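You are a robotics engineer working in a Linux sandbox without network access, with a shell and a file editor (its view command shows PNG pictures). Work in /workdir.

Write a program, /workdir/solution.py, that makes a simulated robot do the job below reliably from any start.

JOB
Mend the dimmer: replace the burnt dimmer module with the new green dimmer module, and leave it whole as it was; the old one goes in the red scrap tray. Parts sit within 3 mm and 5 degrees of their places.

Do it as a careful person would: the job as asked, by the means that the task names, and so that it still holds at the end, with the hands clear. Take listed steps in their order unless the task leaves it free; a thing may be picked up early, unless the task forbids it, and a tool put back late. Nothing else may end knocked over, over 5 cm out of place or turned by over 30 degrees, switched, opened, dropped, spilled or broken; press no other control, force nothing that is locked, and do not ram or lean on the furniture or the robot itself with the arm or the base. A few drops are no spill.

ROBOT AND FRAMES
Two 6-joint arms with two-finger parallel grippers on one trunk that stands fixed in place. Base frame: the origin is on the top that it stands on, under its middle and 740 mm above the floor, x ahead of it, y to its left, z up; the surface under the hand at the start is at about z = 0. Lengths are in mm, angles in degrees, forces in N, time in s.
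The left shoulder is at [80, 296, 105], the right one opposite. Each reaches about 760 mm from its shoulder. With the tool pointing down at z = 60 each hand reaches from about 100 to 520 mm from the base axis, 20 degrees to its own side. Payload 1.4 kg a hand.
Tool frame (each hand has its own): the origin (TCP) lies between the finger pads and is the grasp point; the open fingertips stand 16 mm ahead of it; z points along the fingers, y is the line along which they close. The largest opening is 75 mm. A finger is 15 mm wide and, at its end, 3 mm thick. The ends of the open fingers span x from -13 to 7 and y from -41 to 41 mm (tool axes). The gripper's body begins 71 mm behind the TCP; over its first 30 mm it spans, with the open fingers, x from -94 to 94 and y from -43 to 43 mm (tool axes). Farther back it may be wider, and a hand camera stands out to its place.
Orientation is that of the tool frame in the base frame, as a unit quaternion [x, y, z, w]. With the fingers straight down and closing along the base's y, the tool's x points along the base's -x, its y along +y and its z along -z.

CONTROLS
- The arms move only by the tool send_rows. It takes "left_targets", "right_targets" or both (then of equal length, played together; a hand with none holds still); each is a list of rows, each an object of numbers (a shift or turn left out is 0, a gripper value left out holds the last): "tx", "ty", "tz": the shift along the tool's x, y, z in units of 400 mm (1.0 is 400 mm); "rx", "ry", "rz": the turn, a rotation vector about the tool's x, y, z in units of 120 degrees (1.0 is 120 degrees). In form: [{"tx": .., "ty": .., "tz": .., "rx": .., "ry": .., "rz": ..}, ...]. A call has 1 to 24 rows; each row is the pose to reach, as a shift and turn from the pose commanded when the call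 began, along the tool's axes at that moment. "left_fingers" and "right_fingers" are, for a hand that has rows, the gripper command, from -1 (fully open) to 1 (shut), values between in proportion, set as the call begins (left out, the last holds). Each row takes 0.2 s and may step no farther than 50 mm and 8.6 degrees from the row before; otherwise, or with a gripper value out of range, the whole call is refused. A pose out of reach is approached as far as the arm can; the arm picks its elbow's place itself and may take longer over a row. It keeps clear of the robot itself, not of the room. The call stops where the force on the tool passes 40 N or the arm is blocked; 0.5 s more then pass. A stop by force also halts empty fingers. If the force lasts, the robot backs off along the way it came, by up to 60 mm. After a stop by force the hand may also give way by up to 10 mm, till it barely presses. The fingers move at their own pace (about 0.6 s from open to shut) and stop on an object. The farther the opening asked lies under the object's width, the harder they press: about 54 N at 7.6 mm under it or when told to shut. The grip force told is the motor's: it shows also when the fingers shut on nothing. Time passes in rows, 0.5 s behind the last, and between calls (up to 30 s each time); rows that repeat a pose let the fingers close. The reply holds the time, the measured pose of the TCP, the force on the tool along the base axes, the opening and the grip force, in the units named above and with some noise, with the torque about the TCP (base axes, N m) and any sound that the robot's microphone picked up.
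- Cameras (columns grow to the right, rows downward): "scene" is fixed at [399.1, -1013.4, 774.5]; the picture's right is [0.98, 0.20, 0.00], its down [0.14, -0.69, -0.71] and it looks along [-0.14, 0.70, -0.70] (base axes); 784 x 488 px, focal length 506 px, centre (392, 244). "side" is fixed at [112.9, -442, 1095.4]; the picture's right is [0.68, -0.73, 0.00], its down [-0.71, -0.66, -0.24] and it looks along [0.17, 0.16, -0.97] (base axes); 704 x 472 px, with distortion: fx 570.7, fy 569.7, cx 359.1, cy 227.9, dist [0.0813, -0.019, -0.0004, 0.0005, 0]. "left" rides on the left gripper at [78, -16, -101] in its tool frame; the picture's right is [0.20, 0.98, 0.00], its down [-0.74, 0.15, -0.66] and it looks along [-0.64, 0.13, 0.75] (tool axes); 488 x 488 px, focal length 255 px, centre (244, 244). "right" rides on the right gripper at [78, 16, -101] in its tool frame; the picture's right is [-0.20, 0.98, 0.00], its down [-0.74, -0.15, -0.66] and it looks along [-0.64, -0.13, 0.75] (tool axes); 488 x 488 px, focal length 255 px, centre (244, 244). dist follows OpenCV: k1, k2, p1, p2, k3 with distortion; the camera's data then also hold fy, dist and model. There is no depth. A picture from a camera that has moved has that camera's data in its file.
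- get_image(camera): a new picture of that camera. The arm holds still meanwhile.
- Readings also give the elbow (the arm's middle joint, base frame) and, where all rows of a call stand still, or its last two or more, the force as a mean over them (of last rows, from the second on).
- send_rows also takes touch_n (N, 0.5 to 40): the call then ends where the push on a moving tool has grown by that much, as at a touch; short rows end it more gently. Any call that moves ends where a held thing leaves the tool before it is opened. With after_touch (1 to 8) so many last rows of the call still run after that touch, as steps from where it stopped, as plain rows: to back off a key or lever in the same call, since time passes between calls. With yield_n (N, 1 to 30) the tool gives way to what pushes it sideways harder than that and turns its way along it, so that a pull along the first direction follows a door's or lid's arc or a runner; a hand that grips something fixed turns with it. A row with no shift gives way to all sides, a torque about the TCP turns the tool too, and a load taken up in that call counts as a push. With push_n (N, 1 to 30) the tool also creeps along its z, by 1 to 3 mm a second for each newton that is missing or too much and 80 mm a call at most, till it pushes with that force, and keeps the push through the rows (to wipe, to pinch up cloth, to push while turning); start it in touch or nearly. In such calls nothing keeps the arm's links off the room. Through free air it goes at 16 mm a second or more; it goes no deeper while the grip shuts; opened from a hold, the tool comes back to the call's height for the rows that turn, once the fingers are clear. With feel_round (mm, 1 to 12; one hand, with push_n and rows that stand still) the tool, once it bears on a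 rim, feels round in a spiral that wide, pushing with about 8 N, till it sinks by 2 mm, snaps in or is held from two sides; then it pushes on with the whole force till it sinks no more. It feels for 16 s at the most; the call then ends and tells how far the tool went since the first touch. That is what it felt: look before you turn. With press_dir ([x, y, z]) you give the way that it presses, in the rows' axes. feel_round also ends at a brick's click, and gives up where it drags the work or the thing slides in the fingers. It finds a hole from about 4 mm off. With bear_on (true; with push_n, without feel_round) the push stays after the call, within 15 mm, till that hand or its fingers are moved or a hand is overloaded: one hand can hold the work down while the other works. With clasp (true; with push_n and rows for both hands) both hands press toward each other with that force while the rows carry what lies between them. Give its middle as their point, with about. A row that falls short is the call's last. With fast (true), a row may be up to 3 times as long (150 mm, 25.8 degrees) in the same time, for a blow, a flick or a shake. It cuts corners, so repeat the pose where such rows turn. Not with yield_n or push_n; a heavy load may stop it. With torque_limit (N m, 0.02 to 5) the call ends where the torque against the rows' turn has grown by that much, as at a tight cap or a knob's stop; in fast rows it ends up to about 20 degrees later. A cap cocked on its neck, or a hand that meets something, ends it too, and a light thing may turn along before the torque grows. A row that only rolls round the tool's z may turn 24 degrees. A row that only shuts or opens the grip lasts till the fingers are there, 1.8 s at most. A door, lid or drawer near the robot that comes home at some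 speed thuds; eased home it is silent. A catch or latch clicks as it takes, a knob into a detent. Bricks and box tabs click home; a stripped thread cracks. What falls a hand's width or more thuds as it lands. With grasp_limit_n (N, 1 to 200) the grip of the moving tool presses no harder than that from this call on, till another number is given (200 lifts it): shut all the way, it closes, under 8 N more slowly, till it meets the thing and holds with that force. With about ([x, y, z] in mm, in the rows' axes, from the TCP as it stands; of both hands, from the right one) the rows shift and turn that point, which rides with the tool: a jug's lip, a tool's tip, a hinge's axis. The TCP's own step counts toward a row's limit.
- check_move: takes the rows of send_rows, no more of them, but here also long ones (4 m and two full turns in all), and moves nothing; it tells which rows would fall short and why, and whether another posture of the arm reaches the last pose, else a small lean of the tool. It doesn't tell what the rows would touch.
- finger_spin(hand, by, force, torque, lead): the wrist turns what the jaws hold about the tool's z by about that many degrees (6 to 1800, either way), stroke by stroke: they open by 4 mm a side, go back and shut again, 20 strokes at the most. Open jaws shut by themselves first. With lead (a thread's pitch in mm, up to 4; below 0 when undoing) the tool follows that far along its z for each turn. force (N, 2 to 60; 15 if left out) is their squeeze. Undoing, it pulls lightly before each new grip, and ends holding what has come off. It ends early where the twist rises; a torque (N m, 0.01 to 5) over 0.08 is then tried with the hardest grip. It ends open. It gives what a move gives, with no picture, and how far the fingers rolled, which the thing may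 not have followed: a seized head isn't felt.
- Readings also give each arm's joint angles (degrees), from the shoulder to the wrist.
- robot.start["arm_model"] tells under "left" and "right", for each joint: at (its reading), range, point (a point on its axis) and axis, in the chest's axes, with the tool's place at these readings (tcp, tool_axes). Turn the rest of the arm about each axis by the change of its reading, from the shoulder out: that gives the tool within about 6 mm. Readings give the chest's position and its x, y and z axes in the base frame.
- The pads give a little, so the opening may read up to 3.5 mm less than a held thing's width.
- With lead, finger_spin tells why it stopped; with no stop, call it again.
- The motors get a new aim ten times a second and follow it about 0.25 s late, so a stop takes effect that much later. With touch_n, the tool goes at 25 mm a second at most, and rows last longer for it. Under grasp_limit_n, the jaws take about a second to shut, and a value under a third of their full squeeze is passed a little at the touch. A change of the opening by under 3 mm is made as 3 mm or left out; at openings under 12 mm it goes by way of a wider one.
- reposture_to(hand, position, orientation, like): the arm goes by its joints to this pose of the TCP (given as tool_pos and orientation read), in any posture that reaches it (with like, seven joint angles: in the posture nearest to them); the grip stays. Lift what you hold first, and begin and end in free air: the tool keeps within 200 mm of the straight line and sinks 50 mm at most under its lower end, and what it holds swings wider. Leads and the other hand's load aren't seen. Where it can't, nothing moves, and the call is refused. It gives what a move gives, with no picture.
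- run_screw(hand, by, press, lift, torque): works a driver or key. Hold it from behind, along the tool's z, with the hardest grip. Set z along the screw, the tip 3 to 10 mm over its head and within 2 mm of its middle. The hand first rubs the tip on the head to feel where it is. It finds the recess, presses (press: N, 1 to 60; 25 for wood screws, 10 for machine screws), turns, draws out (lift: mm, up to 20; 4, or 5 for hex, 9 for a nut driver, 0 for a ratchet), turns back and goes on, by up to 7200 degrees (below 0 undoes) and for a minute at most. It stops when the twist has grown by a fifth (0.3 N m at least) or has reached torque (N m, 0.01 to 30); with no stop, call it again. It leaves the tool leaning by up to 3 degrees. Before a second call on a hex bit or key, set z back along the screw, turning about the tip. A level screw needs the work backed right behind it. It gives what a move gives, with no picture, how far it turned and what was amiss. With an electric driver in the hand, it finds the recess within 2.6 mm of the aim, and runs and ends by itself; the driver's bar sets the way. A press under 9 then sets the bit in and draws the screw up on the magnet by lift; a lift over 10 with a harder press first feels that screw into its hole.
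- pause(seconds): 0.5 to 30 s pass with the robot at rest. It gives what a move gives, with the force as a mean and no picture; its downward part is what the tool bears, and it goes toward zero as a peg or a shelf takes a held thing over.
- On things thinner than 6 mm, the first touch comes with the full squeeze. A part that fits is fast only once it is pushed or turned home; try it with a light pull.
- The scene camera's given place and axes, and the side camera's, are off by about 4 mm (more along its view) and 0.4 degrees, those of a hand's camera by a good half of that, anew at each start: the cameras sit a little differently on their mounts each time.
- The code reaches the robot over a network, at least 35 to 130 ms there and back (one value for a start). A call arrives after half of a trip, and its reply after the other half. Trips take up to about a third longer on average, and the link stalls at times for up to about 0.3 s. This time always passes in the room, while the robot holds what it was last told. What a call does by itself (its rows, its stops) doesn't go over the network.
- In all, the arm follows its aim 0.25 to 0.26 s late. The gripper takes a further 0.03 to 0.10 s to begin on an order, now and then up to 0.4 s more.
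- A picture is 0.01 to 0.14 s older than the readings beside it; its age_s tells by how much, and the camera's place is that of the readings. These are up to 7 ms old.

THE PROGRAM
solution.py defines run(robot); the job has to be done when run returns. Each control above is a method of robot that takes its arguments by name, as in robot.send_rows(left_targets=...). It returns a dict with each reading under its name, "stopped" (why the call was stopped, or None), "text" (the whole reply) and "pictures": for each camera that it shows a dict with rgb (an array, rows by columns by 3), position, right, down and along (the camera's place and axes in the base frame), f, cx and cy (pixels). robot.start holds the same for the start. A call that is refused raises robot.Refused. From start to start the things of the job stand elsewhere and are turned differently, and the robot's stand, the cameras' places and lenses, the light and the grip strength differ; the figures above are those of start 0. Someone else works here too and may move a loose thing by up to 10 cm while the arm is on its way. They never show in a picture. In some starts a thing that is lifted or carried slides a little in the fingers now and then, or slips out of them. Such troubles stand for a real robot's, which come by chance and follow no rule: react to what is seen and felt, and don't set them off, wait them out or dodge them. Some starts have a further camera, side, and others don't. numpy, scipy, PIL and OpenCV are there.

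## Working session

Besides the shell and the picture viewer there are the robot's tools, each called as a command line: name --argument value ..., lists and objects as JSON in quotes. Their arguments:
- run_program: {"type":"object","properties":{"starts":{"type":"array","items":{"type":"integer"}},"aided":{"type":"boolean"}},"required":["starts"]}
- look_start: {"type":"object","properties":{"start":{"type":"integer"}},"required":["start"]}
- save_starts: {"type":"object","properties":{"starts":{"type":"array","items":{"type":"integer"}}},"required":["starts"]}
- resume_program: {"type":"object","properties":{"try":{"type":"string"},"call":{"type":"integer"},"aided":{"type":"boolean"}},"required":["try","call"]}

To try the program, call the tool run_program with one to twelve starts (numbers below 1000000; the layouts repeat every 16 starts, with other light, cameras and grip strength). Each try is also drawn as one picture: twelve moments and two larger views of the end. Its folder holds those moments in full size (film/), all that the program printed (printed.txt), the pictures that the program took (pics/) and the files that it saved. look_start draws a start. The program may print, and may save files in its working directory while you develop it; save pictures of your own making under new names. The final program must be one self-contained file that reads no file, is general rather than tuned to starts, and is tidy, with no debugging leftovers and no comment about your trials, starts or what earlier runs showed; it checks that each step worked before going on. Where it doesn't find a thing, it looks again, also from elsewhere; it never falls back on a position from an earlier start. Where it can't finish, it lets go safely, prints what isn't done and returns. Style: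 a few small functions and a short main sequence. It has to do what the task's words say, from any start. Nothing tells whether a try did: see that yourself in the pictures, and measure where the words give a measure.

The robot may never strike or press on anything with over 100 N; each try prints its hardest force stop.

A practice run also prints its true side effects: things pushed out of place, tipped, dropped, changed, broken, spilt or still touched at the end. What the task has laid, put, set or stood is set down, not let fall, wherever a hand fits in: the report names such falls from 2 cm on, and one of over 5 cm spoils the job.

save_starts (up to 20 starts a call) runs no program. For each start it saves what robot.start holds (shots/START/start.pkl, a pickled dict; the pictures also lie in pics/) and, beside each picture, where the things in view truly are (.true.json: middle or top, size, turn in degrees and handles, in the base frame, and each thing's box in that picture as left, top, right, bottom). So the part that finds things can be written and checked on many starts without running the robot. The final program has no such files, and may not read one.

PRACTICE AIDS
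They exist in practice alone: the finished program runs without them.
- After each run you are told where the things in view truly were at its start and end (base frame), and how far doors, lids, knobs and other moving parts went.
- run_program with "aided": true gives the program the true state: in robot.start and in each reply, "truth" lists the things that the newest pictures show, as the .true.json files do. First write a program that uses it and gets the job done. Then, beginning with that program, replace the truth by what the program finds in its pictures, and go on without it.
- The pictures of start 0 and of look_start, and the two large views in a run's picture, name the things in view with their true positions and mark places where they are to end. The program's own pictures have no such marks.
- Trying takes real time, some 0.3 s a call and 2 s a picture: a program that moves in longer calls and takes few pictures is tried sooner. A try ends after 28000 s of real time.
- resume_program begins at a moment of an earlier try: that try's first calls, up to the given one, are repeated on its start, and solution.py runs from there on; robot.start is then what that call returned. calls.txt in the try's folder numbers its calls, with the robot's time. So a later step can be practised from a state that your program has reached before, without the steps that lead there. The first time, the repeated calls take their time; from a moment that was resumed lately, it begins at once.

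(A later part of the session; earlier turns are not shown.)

```bash
cd /workdir; ls; ls src; wc -l src/*; cat final.sh mk.sh res.sh
```

```text
dev
final.sh
mk.sh
old
pics
res.sh
runs
shots
solution.py
src
start0
v
a_geom.py
b_arm.py
c_edges.py
e_parts.py
f_see.py
g_bench.py
h_job.py
   67 src/a_geom.py
  221 src/b_arm.py
   71 src/c_edges.py
   41 src/e_parts.py
  183 src/f_see.py
  326 src/g_bench.py
  490 src/h_job.py
 1399 total
#!/bin/bash
cd /workdir; cat src/a_geom.py src/c_edges.py src/e_parts.py src/f_see.py src/b_arm.py src/g_bench.py src/h_job.py | grep -v '^\s*log(' > solution.py
python -c "exec(open('/workdir/solution.py').read())"; grep -n 'log(' solution.py; wc -l solution.py
#!/bin/bash
cd /workdir; cat src/a_geom.py src/c_edges.py src/e_parts.py src/f_see.py src/b_arm.py src/g_bench.py src/h_job.py dev/log.py "$@" > solution.py; python -c "exec(open('/workdir/solution.py').read())"
#!/bin/bash
# res.sh RUN CALL [extra.py] : build a solution that resumes from a snapshot
cd /workdir; echo "STATE = '$(cat runs/$1/state$2.txt)'" > /tmp/state.py; shift 2; ./mk.sh /tmp/state.py "$@"
```

```bash
cd /workdir; cat src/*.py | head -700
```

```text
"""Mend the dimmer: knob and cover off, burnt module to the tray, new module in, cover and knob on."""
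import re
from contextlib import suppress
from itertools import islice, product

import cv2
import numpy as np
from numpy.linalg import inv, norm
from scipy.spatial.transform import Rotation


class Trouble(Exception):
    """A step did not work."""


class Lost(Trouble):
    def __init__(self, thing, far=True):
        super().__init__(f"the {thing.name} {'is not to be seen' if far else 'does not lie as expected'}")
        self.thing, self.far = thing, far


# ---------------------------------------------------------------- poses (4 x 4, mm and degrees)

def pose(R, p):
    R, p = np.asarray(R, float), np.asarray(p, float)
    T = np.zeros(np.broadcast_shapes(R.shape[:-2], p.shape[:-1]) + (4, 4))
    T[..., :3, :3], T[..., :3, 3], T[..., 3, 3] = R, p, 1
    return T


def turn(axis, angle):
    angle, (i, j) = np.radians(angle), {'x': (1, 2), 'y': (2, 0), 'z': (0, 1)}[axis]
    T = np.tile(np.eye(4), np.shape(angle) + (1, 1))
    T[..., i, i], T[..., i, j], T[..., j, i], T[..., j, j] = np.cos(angle), -np.sin(angle), np.sin(angle), np.cos(angle)
    return T


def shift(x=0, y=0, z=0):
    return pose(np.eye(3), np.stack(np.broadcast_arrays(x, y, z), -1))


def flat(x, y, yaw, z=0):
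    return shift(x, y, z) @ turn('z', yaw)


def apply(T, points):
    return points @ np.swapaxes(T[..., :3, :3], -1, -2) + T[..., None, :3, 3]


def twist(v):
    return pose(Rotation.from_rotvec(v[..., 3:], degrees=True).as_matrix(), v[..., :3])


def untwist(T):
    return np.r_[T[:3, 3], Rotation.from_matrix(T[:3, :3]).as_rotvec(degrees=True)]


def heading(T):
    return np.degrees(np.arctan2(T[..., 1, 0], T[..., 0, 0]))


def level(T):
    return flat(T[0, 3], T[1, 3], heading(T))


DOWN, HALF = turn('y', 180), turn('z', 180)
PROBES = np.r_[np.zeros((1, 6)), np.eye(6) * 1e-3]


# ---------------------------------------------------------------- the arms

UPPER, FORE, WRIST, BEND = 264, 252.25, 74, 13.76
REACH = np.array([44, 0, 166.3])
LIMITS = np.array([[-150, 150], [-88, 118], [15, 175], [-88, 88], [-88, 88], [-118, 118]])
STIFFNESS = np.array([80, 80, 80, 10, 10, 10.])    # N m a radian
STICTION = np.array([.22, .75, .7, .65, .72, .45])    # degrees by which a turning joint trails its aim
LAG = 148    # mm; much farther behind its aim, the arm counts as blocked
BIAS_DOUBT, SIGHT_DOUBT = np.diag([1.5, 1.5, 0, 3, 2, 2.5]) ** 2, np.diag([9, 9, 6, 1.2, 1.2, 4]) ** 2
TIP = shift(z=16)


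def links(side, q):
    """Shoulder, elbow, wrist joint and wrist centre, and the tool's pose, at joint angles q."""
    swing, lift, bend, pitch, sway, roll = np.moveaxis(np.asarray(q, float), -1, 0)
    slopes = np.radians([lift, lift + bend - BEND, lift + bend + pitch])
    out = np.r_[[0 * swing], (np.sin(slopes).T * [UPPER, FORE, WRIST]).T].cumsum(0) + 20
    up = np.r_[[0 * swing], (np.cos(slopes).T * [UPPER, FORE, WRIST]).T].cumsum(0) + 105
    joints = np.stack([60 + out * np.cos(np.radians(swing)), 300 * side + out * np.sin(np.radians(swing)), up], -1)
    R = (turn('z', swing) @ turn('y', lift + bend + pitch) @ turn('x', -sway) @ turn('z', roll))[..., :3, :3]
    return joints, pose(R, joints[3] + R @ REACH)


def fk(side, q):
    return links(side, q)[1]


def ik(side, T):
    """Joint angles for tool poses; out of reach, the elbow reads as straight."""
    x, y, z = np.moveaxis(T[..., :3, 3] - T[..., :3, :3] @ REACH - (60, 300 * side, 105), -1, 0)
    swing = np.degrees(np.arctan2(y, x))
    R = turn('z', -swing) @ T
    pitch = np.arctan2(R[..., 0, 2], R[..., 2, 2]) % (2 * np.pi)
    out, up = np.hypot(x, y) - 20 - WRIST * np.sin(pitch), z - WRIST * np.cos(pitch)
    bend = np.arccos(np.clip((out ** 2 + up ** 2 - UPPER ** 2 - FORE ** 2) / (2 * UPPER * FORE), -1, 1))
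    lift = np.arctan2(out, up) - np.arctan2(FORE * np.sin(bend), UPPER + FORE * np.cos(bend))
    sway, roll = np.arcsin(R[..., 1, 2].clip(-1, 1)), np.arctan2(R[..., 1, 0], R[..., 1, 1])
    return np.stack([swing, *np.degrees([lift, bend, pitch - lift - bend, sway, roll])], -1) + [0, 0, BEND, -BEND, 0, 0]


def slack(q):
    """Degrees left to the nearest joint limit."""
    return np.minimum(q - LIMITS[:, 0], LIMITS[:, 1] - q).min(-1)


def hand_balls(side, opening):
    """The gripper and its camera as balls (x, y, z, radius) in the tool's frame, the fingers first."""
    finger = [(-3, 1, 11, 6), (-8, 2, -5, 11), (-8, 5, -25, 13), (-28, 5, -25, 13),
              (-8, 10, -50, 17), (-38, 10, -50, 17), (-70, 10, -55, 17)]
    half = [(x, y + opening / 2, z, r) for x, y, z, r in finger]
    half += [(x, max(28, opening / 2 + 14), -78, 20) for x in (-12, -44, -76)]
    return np.array([(x, y * s, z, r) for x, y, z, r in half for s in (-1, 1)] + [(-44, 0, z, 34) for z in (-90, -125, -160)]
                    + [(84, -16 * side, -106, 20), (50, -11 * side, -112, 10), (20, -7 * side, -118, 10)])


class Arm:
    """q holds the joint angles as they are read; the true ones are taken to be greater by bias."""

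    def __init__(self, robot, name):
        self.robot, self.name, self.side = robot, name, 1 if name == 'left' else -1
        self.load, self.held, self.heard, self.skew, self.other = None, np.eye(4), '', np.eye(4), None
        self.bias, self.doubt = np.zeros(6), BIAS_DOUBT
        self.read(robot.start)
        picture = Picture(robot.start['pictures'][name])
        self.told = self.mount = inv(self.pose) @ picture.pose
        self.calibrated = .5
        self.own(picture)
        self.anchor()

    @property
    def pose(self):
        return self.fk(self.q)

    def fk(self, q):
        return fk(self.side, q + self.bias)

    def ik(self, T):
        return ik(self.side, T) - self.bias

    def halted(self):
        """After a stop, the commanded pose is only roughly the one that is read."""
        self.aim, self.goal, self.drag, self.adrift = fk(self.side, self.q), self.q, np.zeros(6), True

    def anchor(self):
        """Make the pose that the tool has the commanded one."""
        self.halted()
        with suppress(self.robot.Refused):
            self.read(self.robot.reposture_to(hand=self.name, position=self.aim[:3, 3].tolist(), like=self.joints,
                                              orientation=Rotation.from_matrix(self.aim[:3, :3]).as_quat().tolist()))
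        self.adrift = False

    def read(self, reply):
        tool = pose(Rotation.from_quat(reply[self.name + '_orientation']).as_matrix(), reply[self.name + '_tool_pos'])
        self.q, self.width = ik(self.side, tool), reply[self.name + '_gripper_width']
        self.force, self.joints = np.array(reply[self.name + '_force']), list(reply[self.name + '_joint angles'])
        self.heard += ''.join(line for line in reply['text'].split('\n') if line.startswith('heard'))

    def balls(self, q, opening):
        """Centres and radii of balls that fill the hand, its load and the limbs, at joint angles q."""
        (shoulder, elbow, wrist, centre), tool = links(self.side, q + self.bias)
        hand = hand_balls(self.side, opening)
        if self.load:
            points = apply(self.held, np.r_[self.load.shape.corners[::2], self.load.shape.rim[::20, :3]])
            hand = np.r_[hand, np.c_[points, np.zeros(len(points))]]
        limbs = [shoulder + (elbow - shoulder) * t for t in np.linspace(.55, 1, 4)]
        limbs += [elbow + (wrist - elbow) * t for t in np.linspace(.2, 1, 5)]
        limbs += [centre - 72 * (turn('z', q[..., 0]) @ turn('y', q[..., 1:4].sum(-1)))[..., :3, 0]]
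        centres = np.concatenate([apply(tool, hand[:, :3]), np.stack(limbs, -2)], -2)
        return apply(self.skew, centres), np.r_[hand[:, 3], [42] * 9, 35]

    def send(self, rows, **options):
        """Command these joint angles, one set a row; a stray row that falls short is passed over."""
        meant, passes = (self.goal, self.drag), 2
        while rows:
            way = fk(self.side, rows[:24])
            steps = [untwist(T) / np.repeat([400, 120], 3) for T in inv(self.aim) @ way]
            targets = [dict(zip(('tx', 'ty', 'tz', 'rx', 'ry', 'rz'), step.tolist())) for step in steps]
            reply = self.robot.send_rows(**{self.name + '_targets': targets}, **options)
            self.read(reply)
            self.other.read(reply)
            self.aim, short = way[-1], re.search(r'out of reach.*?row (\d+)', reply['text'])
            if reply['stopped']:
                self.halted()
                log('  stop', self.other.force, self.other.goal - self.other.q)
                if self.other.force[2] < 15:
                    self.other.halted()
                raise Trouble(f"the {self.name} arm was stopped: {reply['stopped']}")
            rows = rows[int(short[1]) if short else 24:]
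            if short:
                self.anchor()
                if not (rows and passes):
                    raise Trouble(f'the {self.name} arm fell short')
                rows, passes = [(self.q + rows[0]) / 2] * bool(abs(self.q - rows[0]).max() > 3) + rows, passes - 1
        self.goal, self.drag = meant

    def run(self, way, pace=32):
        """Go through these joint angles at pace mm a row, leading each joint by its friction."""
        if slack(np.array(way)).min() < -15:
            raise Trouble(f'the {self.name} arm cannot reach there')
        rows = []
        for q in np.clip(way, *LIMITS.T):
            T = fk(self.side, np.linspace(self.goal, q, 9))
            steps = np.abs([untwist(U) for U in inv(T[:-1]) @ T[1:]])
            count = 8 * max(norm(steps[:, :3], axis=1).max() / pace, norm(steps[:, 3:], axis=1).max() / min(pace / 2, 5.5))
            for goal in np.linspace(self.goal, q, int(count) + 2)[1:]:
                drag = (self.drag + 10 * (goal - self.goal)).clip(-STICTION, STICTION)
                rows += [self.goal + drag] * bool(pace > 8 and abs(drag - self.drag).sum() > 1) + [goal + drag]
                self.goal, self.drag = goal, drag
        self.send(rows + rows[-1:] * 2)

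    def glide(self, *poses, pace=8):
        """Move by straight lines from where the tool is through these poses."""
        way = []
        for start, end in zip((self.pose, *poses), poses):
            v = untwist(inv(start) @ end)
            way += [start @ twist(v * t) for t in np.linspace(0, 1, int(norm(v) / 15) + 2)[1:]]
        self.run(self.ik(np.array(way)) + self.goal - self.q, pace)

    def settle(self, T):
        """Come down to T with each joint turning the same way every time, which repeats closely."""
        high, near, low = self.ik(shift(z=(18, 6, 0)) @ T)
        back = np.where(low > near - .005, 1, -1) * (1, 2, 2, 2, 2, 2)
        start = self.ik(shift(z=max(0, T[2, 3] + 12 - self.pose[2, 3])) @ self.pose)
        self.run([start, high - back, near, low], 5)

    def pressing(self, q, force, point):
        """The joints' aims that press this point of the tool straight down, and how far the tool lags behind them."""
        z = (self.fk(q[..., None, :] + PROBES) @ point)[..., 2, 3]
        aims = q - force * (z[..., 1:] - z[..., :1]) * np.degrees(1) ** 2 / STIFFNESS
        return aims, norm(self.fk(aims) - self.fk(q), axis=(-1, -2))

    def press(self, force):
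        """Press straight down with the load, or else with the fingertips."""
        aims, lag = self.pressing(self.q, force, self.held if self.load else TIP)
        self.run([self.q + (aims - self.q) * LAG / max(lag, LAG)], 6)

    def relax(self):
        if self.force[2] > 12:
            self.press(6)
        self.press(0)

    def grip(self, opening):
        if opening == 0 or abs(opening - self.width) > 3:
            self.send([self.goal + self.drag] * 5, **{self.name + '_fingers': float(1 - 2 * opening / 75)})

    def grips(self, width):
        return abs(self.width + 1 - width) < 5.5

    def own(self, picture):
        """Give a hand picture its camera's true place, found from the open fingers, and leave the fingers out."""
        if self.width > 73 and self.calibrated < .9:
            picture.pose = self.pose @ self.told
            tool, share = fit(picture, FINGERS, self.pose, (14, 10, 6, 4, 3, 2), (3, 3, 3, .2, .2, .2))
            if share > self.calibrated:
                self.mount, self.calibrated = inv(tool) @ picture.pose, share
        picture.pose = self.pose @ self.mount
        picture.clear[335:] = 0
        for s in BOTH:
            picture.hide(self.pose, (FINGER + (0, self.width / 2, 0)) * (1, s, 1))
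        self.picture = picture

    def look(self):
        picture = Picture(self.robot.get_image(camera=self.name)['pictures'][self.name])
        self.q = ik(self.side, picture.pose @ inv(self.told))
        self.own(picture)
        return picture

    def learn(self, seen, known):
        """Correct the bias by a thing seen at one pose and known to be at another; returns the sighting corrected."""
        local = inv(self.pose) @ seen
        miss = np.array([untwist(T) for T in inv(known) @ self.fk(self.q + PROBES) @ local])
        slope, miss = (miss[1:] - miss[0]) / 1e-3, miss[0]
        trust = inv(slope.T @ self.doubt @ slope + SIGHT_DOUBT)
        if miss @ trust @ miss < 13:
            gain = self.doubt @ slope @ trust
            self.bias, self.doubt = self.bias - gain @ miss, self.doubt - gain @ slope.T @ self.doubt + BIAS_DOUBT / 25
            self.picture.pose = self.pose @ self.mount
        log('  learn', self.name, miss @ trust @ miss, miss, self.bias)
        return self.pose @ local


# ---------------------------------------------------------------- shapes: edges to be seen and convex solids

BOTH = (-1, 1)
BENCH, PALE, TAN, RED, GREEN, DARK, OTHER = range(1, 8)
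LIGHTER, COOLER, WARMER, WHITER = np.array([[.5, .35, .15], [0, .2, .8], [1, 0, -.8], [1, 0, 0]])
YELLOWER, GREENER, BLUER, REDDER = np.array([[.7, .3, -1], [-.3, 1, -.7], [-.3, -.6, .9], [1, -.5, -.5]])


def line(a, b, out, tint):
    """Edge points as rows: place, way along, way out, the tint that is stronger inside, and a face (see outline)."""
    a, b = np.array(a, float), np.array(b, float)
    count = max(2, int(norm(b - a) / 2 + .37))
    places = a + ((np.arange(count) + .5) / count)[:, None] * (b - a)
    return np.c_[places, np.tile(np.r_[(b - a) / norm(b - a), out, tint, 0, 0, 0], (count, 1))]


def rect(a, b, z, tint, x=0, y=0, corner=1.5):
    long = [line((x + corner - a, y + s * b, z), (x + a - corner, y + s * b, z), (0, s, 0), tint) for s in BOTH]
    short = [line((x + s * a, y + corner - b, z), (x + s * a, y + b - corner, z), (s, 0, 0), tint) for s in BOTH]
    return np.vstack(long + short)


def ring(r, z, tint, x=0, y=0):
    angle = np.linspace(0, 2 * np.pi, max(10, int(3 * r + .37)), endpoint=False)
    out = np.c_[np.cos(angle), np.sin(angle), 0 * angle]
    return np.c_[out * r + (x, y, z), np.cross((0, 0, 1), out), out, np.tile(np.r_[tint, 0, 0, 0], (len(out), 1))]


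def outline(edges, face=(0, 0, 1)):
    """Edges that show only where their own side, or else the face with this normal, is turned away."""
< truncated lines 321-426 >
    def project(self, T, points):
        """The pixels of points that are carried by pose T."""
        points = apply(inv(self.pose) @ T, points)
        xy = points[..., :2] / points[..., 2:].clip(1)
        if 'dist' in self.data:
            r2 = (xy ** 2).sum(-1, keepdims=True).clip(0, 1.5)
            xy = xy * (1 + self.data['dist'][0] * r2 + self.data['dist'][1] * r2 ** 2)
        return xy * (self.data['f'], self.data.get('fy', self.data['f'])) + (self.data['cx'] - .5, self.data['cy'] - .5)

    def pixels(self, T, points):
        at = (self.project(T, points) + .5).clip(0, np.array(self.clear.shape[::-1]) - 1).astype(int)
        return at[..., 1], at[..., 0]

    def classes(self, T, points):
        """The colour class at each point; 0 where the picture doesn't show it."""
        return (self.colour * self.clear)[self.pixels(T, points)]

    def hide(self, T, points):
        """Leave out the outline of these points."""
        hull = cv2.convexHull(np.int32(self.project(T, points).clip(-2000, 2000)))
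        cv2.fillPoly(self.clear, [hull], 0)
        cv2.polylines(self.clear, [hull], True, 0, 5)

    def hide_balls(self, centres, radii):
        depths = apply(inv(self.pose), centres)[:, 2]
        for at, depth, r in zip(self.project(np.eye(4), centres), depths, radii):
            if depth > r and abs(at).max() < 1200:
                cv2.circle(self.clear, np.int32(at).tolist(), int(self.data['f'] * (r + 6) / depth), 0, -1)


def likeness(picture, shape, poses, edges, margin):
    """How well these edges part the shape's colour from the bench, at each pose."""
    kind = np.full(8, 2)
    kind[shape.colour], kind[BENCH], kind[0] = 3, 1, 0
    inside, outside = (kind[picture.classes(poses, edges[:, :3] + s * margin * edges[:, 6:9])] for s in BOTH)
    score = PAIRS[inside, outside].mean(-1)
    if shape is LEAFLET:    # it faces the robot
        score *= (poses[..., :3, 1] * poses[..., :3, 3]).sum(-1) > 0
    if shape.colour != PALE:
        score -= (picture.classes(poses, edges[:12, :3] + 2 * shape.size[1] * edges[:12, 6:9]) == shape.colour).mean(-1)
    return score


def search(pictures, shape, middle, span, height=0):
    """Where, within span of the middle, the shape lies on the bench by its colour, and how well it matches."""
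    rng, step = np.random.default_rng(0), .4 * shape.size[1]
    count = min(int(12 * span[0] * span[1] * shape.size[0] / step ** 3), 150000)
    tries = rng.uniform(-1, 1, (count, 4)) * (*span, 180, 0) + (*middle[:2], 0, 0)
    for scale, kept in ((1, 200), (.7, 100), (.5, 50), (.35, 25), (.25, 12), (.18, 8), (.12, 5), (.12, 1)):
        edges, margin = rng.permutation(shape.rim)[:int(30 / scale)], max(scale * step, 3)
        scores = np.hstack([norm([likeness(picture, shape, flat(*some.T), edges, margin).clip(0) for picture in pictures], axis=0)
                            for some in np.array_split(tries, len(tries) // 4000 + 1)])
        best = tries[np.argsort(-scores)[:kept]]
        near = best.repeat(15, 0) + rng.normal(size=(15 * len(best), 4)) * (.6 * step, .6 * step, 12, height) * scale
        tries = np.vstack([best + (0, 0, yaw, 0) for yaw in (0, 90, 180)] + [near])
    return flat(*best[0]), scores.max()


def find_edges(picture, edges, T, reach):
    """For each edge point: the nearest such edge in the picture, its normal there, and a weight."""
    at, along, out = (picture.project(T, edges[:, :3] + d) for d in (0, .1 * edges[:, 3:6], .1 * edges[:, 6:9]))
    normal = (along - at)[:, ::-1] * (-1, 1)
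    normal *= (np.where((normal * (out - at)).sum(1) < 0, -1, 1) / norm(normal, axis=1))[:, None]
    steps = np.arange(-reach - 1, reach + 1.1, .5)
    grid = (at[:, None] + steps[:, None] * normal[:, None]).astype('f4')
    across = cv2.remap(picture.smooth, grid, None, cv2.INTER_CUBIC, borderMode=cv2.BORDER_REPLICATE)
    tint = (across * edges[:, None, 9:12]).sum(2)
    drop, steps = tint[:, :-4] - tint[:, 4:], steps[3:-3]
    a, b, c = drop[:, :-2], drop[:, 1:-1], drop[:, 2:]
    peaks = (b >= a) * (b > c) * b.clip(0)
    best = np.arange(len(at)), (peaks * np.exp(-.5 * (steps / reach) ** 2)).argmax(1)
    offset = steps[best[1]] + .25 * (a - c)[best] / np.minimum((a - 2 * b + c)[best], -1e-6)
    weight = (peaks[best] / 20).clip(0, 1) * (peaks[best] > 5)
    return at + normal * offset.clip(-reach, reach)[:, None], normal, weight


def edges_in_view(picture, shape, T):
    edges, eye = np.r_[shape.rim, shape.marks], (inv(T) @ picture.pose)[:3, 3]
    facing = np.all([((eye - edges[:, :3]) * normal).sum(1) > 0 for normal in (edges[:, 6:9], edges[:, 12:])], 0)
    return edges[(picture.classes(T, edges[:, :3]) > 0) & ~facing & (shape.entry(eye, edges[:, :3]) > 1)]


def fit(picture, shape, guess, reaches=(8, 6, 4, 3, 2, 2), doubt=(10, 10, 10, 3, 3, 3)):
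    """The shape's pose near the guess by its edges, and the share of them that the picture bears out."""
    T, prior = guess, np.diag(1 / np.array(doubt, float) ** 2)
    probes = twist(PROBES)
    for reach in reaches:
        seen = edges_in_view(picture, shape, T)
        if len(seen) < 15:
            return guess, 0
        found, normal, weight = find_edges(picture, seen, T, reach)
        for narrow in (3, 6, 9, 12):
            miss = ((picture.project(T @ probes, seen[:, :3]) - found) * normal).sum(-1)
            slope, miss = (miss[1:] - miss[0]) / 1e-3, miss[0]
            trust = weight / (1 + (miss / max(.4, reach / narrow)) ** 2) ** 2
            pull = slope @ (trust * miss) + prior @ untwist(inv(guess) @ T)
            T = T @ twist(-np.linalg.solve((slope * trust) @ slope.T + prior, pull))
    return T, np.sum((weight > 0) & (abs(miss) < 1)) / max(len(seen), min(40, len(shape.rim) / 3))


def best_of(fits):
    return max(fits, key=lambda result: result[1])


def best_fit(picture, shape, guess, **options):
    """The best of the fits from the guess and from round about it."""
    best = guess, 0
    for nudge in [(0, 0, 0)] + [4 * k * s * axis for k in (1, 2) for axis in np.eye(3) for s in BOTH]:
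        best = best_of([best, fit(picture, shape, guess @ shift(*nudge), **options)])
        if best[1] > .88:
            break
    return best


def mistaken(picture, shape, T):
    """Whether the green module is taken for the burnt one, or the knob's bored side for its top."""
    if shape is KNOB and (inv(T) @ picture.pose)[2, 3] > 40:
        return np.mean(picture.classes(T, ring(1.5, 17, WHITER)[:, :3]) == DARK) > .3
    return shape is OLD and np.mean(picture.classes(T, NEW.marks[:, :3]) == GREEN) > .05


def contrast(picture, shape, poses, edges, margin):
    """How clearly the picture shows the shape's outline, at each pose."""
    view = (inv(poses) @ picture.pose)[:, None, :3, 3] - edges[:, :3]
    outer = ((view * edges[:, 6:9]).sum(-1) > 0) != ((view * edges[:, 12:]).sum(-1) > 0)
    inside, outside = (picture.pixels(poses, edges[:, :3] + s * margin * (edges[:, 6:9] + edges[:, 12:])) for s in BOTH)
    drop = ((picture.smooth[inside] - picture.smooth[outside]) * edges[:, 9:12]).sum(-1) / 25
    alien = np.isin(picture.colour[inside], list({PALE, TAN, RED} - {shape.colour}))
    return (drop.clip(-1, 1) * picture.clear[outside] * picture.clear[inside] * ~alien * outer).sum(1) / outer.sum(1).clip(1)


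def any_way_up(pictures, shape, near):
    """Likely poses of a shape that has tumbled near this pose."""
    rng, foot = np.random.default_rng(0), shift(z=-shape.size[2] / 2)
    tries = pose(Rotation.random(40000, rng).as_matrix(), rng.uniform((-90, -90, 8), (90, 90, 35), (40000, 3)) + (*near[:2, 3], 0))
    for scale, kept in ((1, 400), (.8, 200), (.6, 100), (.5, 60), (.4, 40), (.3, 30), (.2, 20), (.15, 10), (.15, 1)):
        edges = rng.permutation(shape.rim)[:int(40 / scale)]
        scores = np.mean([contrast(picture, shape, tries @ foot, edges, 5 * scale) for picture in pictures], 0)
        best = tries[np.argsort(-scores)[:kept]]
        tries = np.r_[best, best.repeat(25, 0) @ twist(rng.normal(size=(25 * kept, 6)) * (4, 4, 4, 14, 14, 14) * scale)]
    return best[0] @ turn('x', (0, 180)) @ foot


def askew(pictures, shape, near):
    """Likely poses of a shape that leans on something near this pose."""
    nudges = np.random.default_rng(0).normal(size=(500, 6)) * (18, 18, 8, 20, 10, 12) + (0, 0, 12, 0, 0, 0)
    return [best_of(fit(picture, shape, guess, (16, 12, 8, 6, 4, 3, 2, 2), (15, 15, 15, 10, 10, 10))
                    for guess in level(near) @ twist(nudges))[0] for picture in pictures]


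def likeliest(pictures, shape, guesses):
    """The pose near one of the guesses that all pictures bear out best, and the share of its edges that they do."""
    fits = [[best_fit(picture, shape, guess) for picture in pictures] for guess in guesses]
    fits = max(fits, key=lambda results: sum(share + .04 * T[2, 2] - mistaken(picture, shape, T)
                                             for (T, share), picture in zip(results, pictures)))
    return best_of(fits)[0], np.median([share for _, share in fits])


# ---------------------------------------------------------------- the bench: what lies where, and keeping clear of it

POSTS = np.array([(25 - .35 * z, 0, z, 24) for z in range(90, 600, 25)] + [(15, 0, z, 40) for z in (15, 55)]
                 + [(-145, 40 * s, 665, 65) for s in BOTH] + [(60, 300 * s, z, 48) for s in BOTH for z in (60, 105)]
                 + [(60, y * s, 30, 36) for s in BOTH for y in (220, 300, 380)])
CELL, CORNER = 10, np.array([-300, -900])
CELLS = np.dstack([*np.mgrid[:120, :180] * CELL + CORNER[:, None, None], np.zeros((120, 180))])
BENCH_AREA = (350, 0), (420, 750)    # middle and half size
HOVER = shift(z=60)
SLIDES = [shift(x, 0, z) @ turn('y', swung) for swung, x, z in sorted(
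    product((0, -9, 9), range(-8, 9, 4), range(-4, 17, 4)), key=norm)]
VIEWS = ((0, 0, 0), (0, 65, 0), (0, -65, 0), (90, 0, 0), (0, 60, 45), (0, -60, 45), (90, 0, 45), (-80, 0, 0))


class Thing:
    """grip is the height of the tool's origin in a grasp; seat and fitted tell how a part sits on the dimmer."""

    def __init__(self, name, shape, grip=0, seat=0, fitted=None):
        self.name, self.shape, self.grip, self.seat, self.fitted = name, shape, grip, seat, fitted
        self.pose = None


def tucked(swing, lift):
    return np.array([swing, lift, 95, 70, 0, 0.])


def gap(one, other):
    (a, ra), (b, rb) = one, other
    square = (a ** 2).sum(-1)[..., :, None] + (b ** 2).sum(-1)[..., None, :] - 2 * a @ np.swapaxes(b, -1, -2)
    return (np.sqrt(square.clip(0)) - ra[:, None] - rb).min((-1, -2))


def outside(thing, points):
    """How far the points lie outside the thing's hull."""
    return (apply(inv(thing.pose), points) @ thing.shape.hull[:, :3].T - thing.shape.hull[:, 3]).max(-1)


def cell(grid, points):
    at = ((points[..., :2] - CORNER) / CELL + .5).clip(0, np.array(grid.shape) - 1).astype(int)
    return grid[at[..., 0], at[..., 1]]


class Bench:
    def __init__(self, robot):
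        self.robot, self.arms = robot, [Arm(robot, 'left'), Arm(robot, 'right')]
        self.arms[0].other, self.arms[1].other = self.arms[::-1]
        self.leaflet = Thing('leaflet', LEAFLET)
        self.things, self.holder, self.rng = [], None, np.random.default_rng(0)
        self.bare, self.shown = np.zeros((2, *CELLS.shape[:2]), bool)
        self.heights = self.wall = None
        self.free_air = np.vstack([arm.balls(arm.q, arm.width)[0] for arm in self.arms])

    def note(self, picture, arm=None):
        """Leave the robot out of a picture and note where it shows bare bench."""
        picture.hide_balls(POSTS[:, :3], POSTS[:, 3])
        for each in self.arms:
            if each is not arm:
                picture.hide_balls(*each.balls(each.q, each.width))
        near = norm(CELLS - picture.pose[:3, 3], axis=-1) < (330 if arm else 2000)
        classes = picture.classes(np.eye(4), CELLS) * near
        self.bare, self.shown = self.bare | (classes == BENCH), self.shown | (classes > 0)
        return picture

    def chart(self):
        """Reckon with clutter wherever no bare bench was seen, and with a wall behind the leaflet where the bench ends."""
        known = np.any([self.bare] + [outside(thing, CELLS) < 50 for thing in self.things], 0)
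        self.heights = 60 * cv2.dilate(np.uint8(~known), np.ones((5, 5), 'u1'))
        ways = (self.leaflet.pose @ turn('z', np.arange(-20, 21, 2)))[:, :3, 1]
        bench = CELLS[cv2.erode(np.uint8(self.bare), np.ones((5, 5), 'u1'), borderValue=0) > 0]
        least = (np.r_[self.free_air, apply(self.leaflet.pose, LEAFLET.corners)] @ ways.T).max(0)
        depths = np.sort(np.r_[[least], np.maximum(bench @ ways.T, least)], 0)
        ends = np.where(np.diff(depths, axis=0, append=np.inf) > 25, depths, np.inf)
        self.wall = ways, ends.min(0) + 20

    def look(self, arm):
        """A hand picture, with the load left out."""
        picture = self.note(arm.look(), arm)
        self.chart()
        if arm.load:
            self.follow(arm, picture)
            shape = arm.load.shape
            picture.hide(arm.pose @ arm.held, np.r_[shape.rim, shape.marks][:, :3] * (1.04, 1.04, 1))
        return picture

    def follow(self, arm, picture):
        """Find anew how the load lies in the fingers, between which it may have slid."""
        shape, best = arm.load.shape, (0, arm.held)
        if not arm.grips(2 * shape.size[1]):
            raise Trouble(f'the {arm.load.name} has left the fingers')
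        for count, slide in enumerate(SLIDES):
            found, share = fit(picture, shape, arm.pose @ slide @ arm.held, (6, 4, 3, 2, 2))
            if share > best[0] and abs((inv(arm.pose) @ found)[1, 3]) < 2.5:
                best = share, inv(arm.pose) @ found
            if best[0] > (.88 if count < 8 else .65):
                break
        log('  held', arm.load.name, best[0], best[1][:3, 3], untwist(inv(arm.held) @ best[1]), **(dict(picture=(picture, shape, arm.pose @ best[1])) if best[0] < .65 else {}))
        if best[0] > (.88 if shape is OLD else .6):
            arm.held = best[1]
        elif shape is not OLD:
            raise Trouble(f'the {arm.load.name} is not clearly seen in the fingers')

    def survey(self, wanted):
        """Find these things roughly, from the first pictures and from more with the arms drawn back."""
        fixed = [name for name in ('scene', 'side') if name in self.robot.start['pictures']]
        pictures = [self.note(Picture(self.robot.start['pictures'][name])) for name in fixed]
        pictures += [self.note(arm.picture, arm) for arm in self.arms]
        leaflet = self.leaflet
        leaflet.pose, _ = search(pictures, LEAFLET, *BENCH_AREA)
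        self.things = [leaflet]
        self.chart()
        for arm in self.arms:
            self.rest(arm)
        pictures += [self.note(Picture(self.robot.get_image(camera=name)['pictures'][name])) for name in fixed]
        self.things, doubtful = [], []
        for thing in [leaflet] + wanted:
```

```bash
cd /workdir; sed -n 28,80p src/c_edges.py; cat src/e_parts.py; sed -n 1,30p src/f_see.py
```

```text
    return np.c_[out * r + (x, y, z), np.cross((0, 0, 1), out), out, np.tile(np.r_[tint, 0, 0, 0], (len(out), 1))]


def outline(edges, face=(0, 0, 1)):
    """Edges that show only where their own side, or else the face with this normal, is turned away."""
    return np.c_[edges[:, :12], np.tile(face, (len(edges), 1))]


def block(a, b, low, high, x=0, y=0):
    """A solid as rows: a face's normal and its distance from the origin."""
    return np.c_[np.r_[np.eye(3), -np.eye(3)], [a + x, b + y, high, a - x, b - y, -low]]


def drum(r, low, high):
    angle = np.arange(16) * np.pi / 8
    sides = np.c_[np.cos(angle), np.sin(angle), 0 * angle, 0 * angle + .98 * r]
    return np.r_[sides, [[0, 0, 1, high], [0, 0, -1, -low]]]


class Shape:
    """The origin lies under its middle; size is half length, half width and height; marks are inner edges."""

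    def __init__(self, size, colour, solids, rim, marks=(), hull=None):
        self.size, self.colour, self.solids = np.array(size, float), colour, solids
        self.rim, self.marks = np.vstack(rim), np.vstack([np.zeros((0, 15)), *marks])
        self.hull = block(*size[:2], 0, size[2]) if hull is None else hull
        self.corners = np.array([(x, y, z) for x in BOTH for y in BOTH for z in (0, 1)]) * self.size

    def under(self, top, z):
        """This shape with another one seated on it at height z."""
        lifted = [solid + np.c_[0 * solid[:, :3], z * solid[:, 2]] for solid in top.solids]
        rim, marks = top.rim + z * np.eye(15)[2], top.marks + z * np.eye(15)[2]
        edges = ([self.rim, rim], [self.marks, marks]) if top.colour == self.colour else ([self.rim], [self.marks, rim, marks])
        return Shape(np.maximum(self.size, top.size + (0, 0, z)), self.colour, self.solids + lifted, *edges)

    def entry(self, eye, points):
        """How far on the way from the eye to each point the shape is met (1 at the point, inf if never)."""
        met = np.full(len(points), np.inf)
        for solid in self.solids:
            rate = (points - eye) @ solid[:, :3].T + 1e-9
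            share = (solid[:, 3] - .3 - solid[:, :3] @ eye) / rate
            near, far = np.where(rate < 0, share, 0).max(1), np.where(rate > 0, share, np.inf).min(1)
            met = np.minimum(met, np.where(near < far, near, np.inf))
        return met


FLOOR, EAR, RIM, KNOB_SEAT, SHAFT = 4, 8, 12, 34, 43
PLATE = Shape((73, 29.5, EAR), PALE, [block(73, 29.5, 0, 7.5)],
              [outline(rect(73, 29.5, 7.5, LIGHTER, corner=8)), rect(73, 29.5, .3, WARMER, corner=8)],
              [ring(2.1, 7.8, -LIGHTER, 63 * s) for s in BOTH])
BASE = Shape((73, 29.5, RIM), PALE, PLATE.solids + [block(49.8, 26.8, EAR, 11.5)], [PLATE.rim],
             [PLATE.marks, rect(29.3, 19.3, RIM, -LIGHTER), *(ring(3.8, RIM, -LIGHTER, 39 * s) for s in BOTH)])
BOARD = [block(29, 19, 0, 18.1), drum(7.45, 18, 23.6), drum(2.9, 23, 38.5),
         *(block(4.25, 12.85, 18, 23.8, 22 * s) for s in BOTH), *(block(7.8, 2.85, 18, 22, 0, 13.9 * s) for s in BOTH)]
POT = [outline(ring(7.45, 23.6, WHITER)), outline(ring(2.7, 38.7, WHITER))]
FITTINGS = [edges for s in BOTH for edges in (
    outline(rect(4.25, 12.85, 23.8, BLUER, 22 * s, 0, 1)), rect(4.25, 12.85, 18.1, BLUER, 22 * s, 0, 1),
    rect(7.8, 2.85, 18.1, -GREENER, 0, 13.9 * s, 1), *(ring(2.6, 24.2, WHITER, 22 * s, 7 * t) for t in BOTH))]
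STEM = [outline(line(R @ (3, 0, 25), R @ (3, 0, 38), R @ (.92, .38, 0), WHITER), R @ (.92, -.38, 0))
        for R in turn('z', range(0, 360, 45))[:, :3, :3]]
BODY = Shape((29, 19, 18), DARK, BOARD, [outline(rect(29, 19, 9 + 9 * s, -COOLER), (0, 0, s)) for s in BOTH]
             + [outline(line((29 * s, 19 * t, 1), (29 * s, 19 * t, 17), (s, 0, 0), -COOLER), (0, t, 0))
                for s, t in product(BOTH, BOTH)], POT + STEM)
OLD = Shape((29, 19, 39), DARK, BOARD, [outline(rect(29.1, 19.05, 18.1, -COOLER)), rect(29, 19, 1.6, -COOLER)], POT)
NEW = Shape((29, 19, 39), GREEN, BOARD, [outline(rect(29.1, 19.05, 18.1, GREENER)), rect(29.1, 19.05, 17, GREENER)],
            POT + FITTINGS + [rect(29, 19, 1.6, -COOLER)])
LID = Shape((52.5, 29.5, 25), PALE, [block(52.5, 29.5, 0, 23.9)], [outline(rect(52.5, 29.5, 23.9, LIGHTER))],
            [ring(4.2, 25, -LIGHTER), *(line((x * s, -13, 25), (x * s, 13, 25), (out * s, 0, 0), -LIGHTER)
                                        for s in BOTH for x, out in ((29.2, -1), (44.6, 1)))])
COVER = Shape(LID.size, PALE, LID.solids, [LID.rim, outline(rect(52.5, 29.5, 0, WARMER), (0, 0, -1))], [LID.marks])
KNOB = Shape((16, 16, 18), TAN, [drum(15.5, 0, 15)],
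             [outline(ring(15.7, 16, YELLOWER)), outline(ring(15.7, 0, YELLOWER), (0, 0, -1))], [ring(3.2, 0, -LIGHTER)])
COVERED = PLATE.under(LID, EAR)
WHOLE = COVERED.under(KNOB, KNOB_SEAT)
TRAY = Shape((65, 50, 30), RED, [block(65, 50, 0, 29)],
             [outline(rect(65, 50, 29, REDDER, corner=8)), rect(65, 50, 1, REDDER, corner=8)])
LEAFLET = Shape((210, 97, 265), PALE, [],
                [line((-210, y, z), (210, y, z), (0, .454 * s, .891 * s), LIGHTER) for y, z, s in ((-97, 0, -1), (37, 265, 1))]
                + [line((210 * s, -97, 0), (210 * s, y, z), (s, 0, 0), LIGHTER) for s in BOTH for y, z in ((37, 265), (97, 0))],
                hull=np.r_[block(210, 97, 0, 265), [[0, -.891, .454, 86], [0, .975, .221, 105]]])
FINGER = np.array([(7, 0, 16), (7, 2, 16), (8, 26, -60), (-70, 0, -60)], float)
FINGERS = Shape((0, 0, 0), DARK, [],
                [line(np.multiply(a, (1, s, 1)), np.multiply(b, (1, s, 1)), (0, out * s, 0), -COOLER) for s in BOTH
                 for a, b, out in (((-7.4, 36.45, 8), (-37.55, 38.25, -25), -1), ((7.55, 39.15, 13), (7.45, 42.2, -3), 1),
                                   ((7.7, 42.3, -10), (7.6, 54.85, -40), 1))])


# ---------------------------------------------------------------- finding shapes in pictures

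# The worth of an edge by what lies inside (rows) and outside it: not shown, bench, something else, the shape's colour.
PAIRS = np.array([[0, 0, 0, 0], [-.3, -.3, -.3, -.3], [0, .3, 0, -.1], [.2, 1, .5, .1]])


class Picture:
    """A picture with its camera's pose, each pixel's colour class, and a mask of what it shows clearly."""

    def __init__(self, data):
        self.data = data
        axes = Rotation.from_matrix(np.c_[data['right'], data['down'], data['along']])
        self.pose = pose(axes.as_matrix(), data['position'])
        self.smooth = cv2.GaussianBlur(data['rgb'].astype('f4'), (0, 0), .6)
        self.clear = np.zeros(self.smooth.shape[:2], 'u1')
        self.clear[4:-4, 4:-4] = 1
        r, g, b = np.log(self.smooth + 4).transpose(2, 0, 1)
        warm, green, light = r - b, g - (r + b) / 2, (r + g + b) / 3
        blue = (abs(warm + .42) < .25) & (abs(green - .05) < .08)
        light -= np.median(light[blue]) if blue.mean() > .05 else 4.4
        self.colour = np.select(
            [(green > .19) & (abs(warm + .3) < .55), (warm > .4) & (green < -.15), light < -.65, blue,
             (abs(warm - .65) < .3) & (green > .04), (abs(warm - .05) < .25) & (light > .3)],
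            [GREEN, RED, DARK, BENCH, TAN, PALE], OTHER).astype('u1')

    def project(self, T, points):
        """The pixels of points that are carried by pose T."""
        points = apply(inv(self.pose) @ T, points)
```

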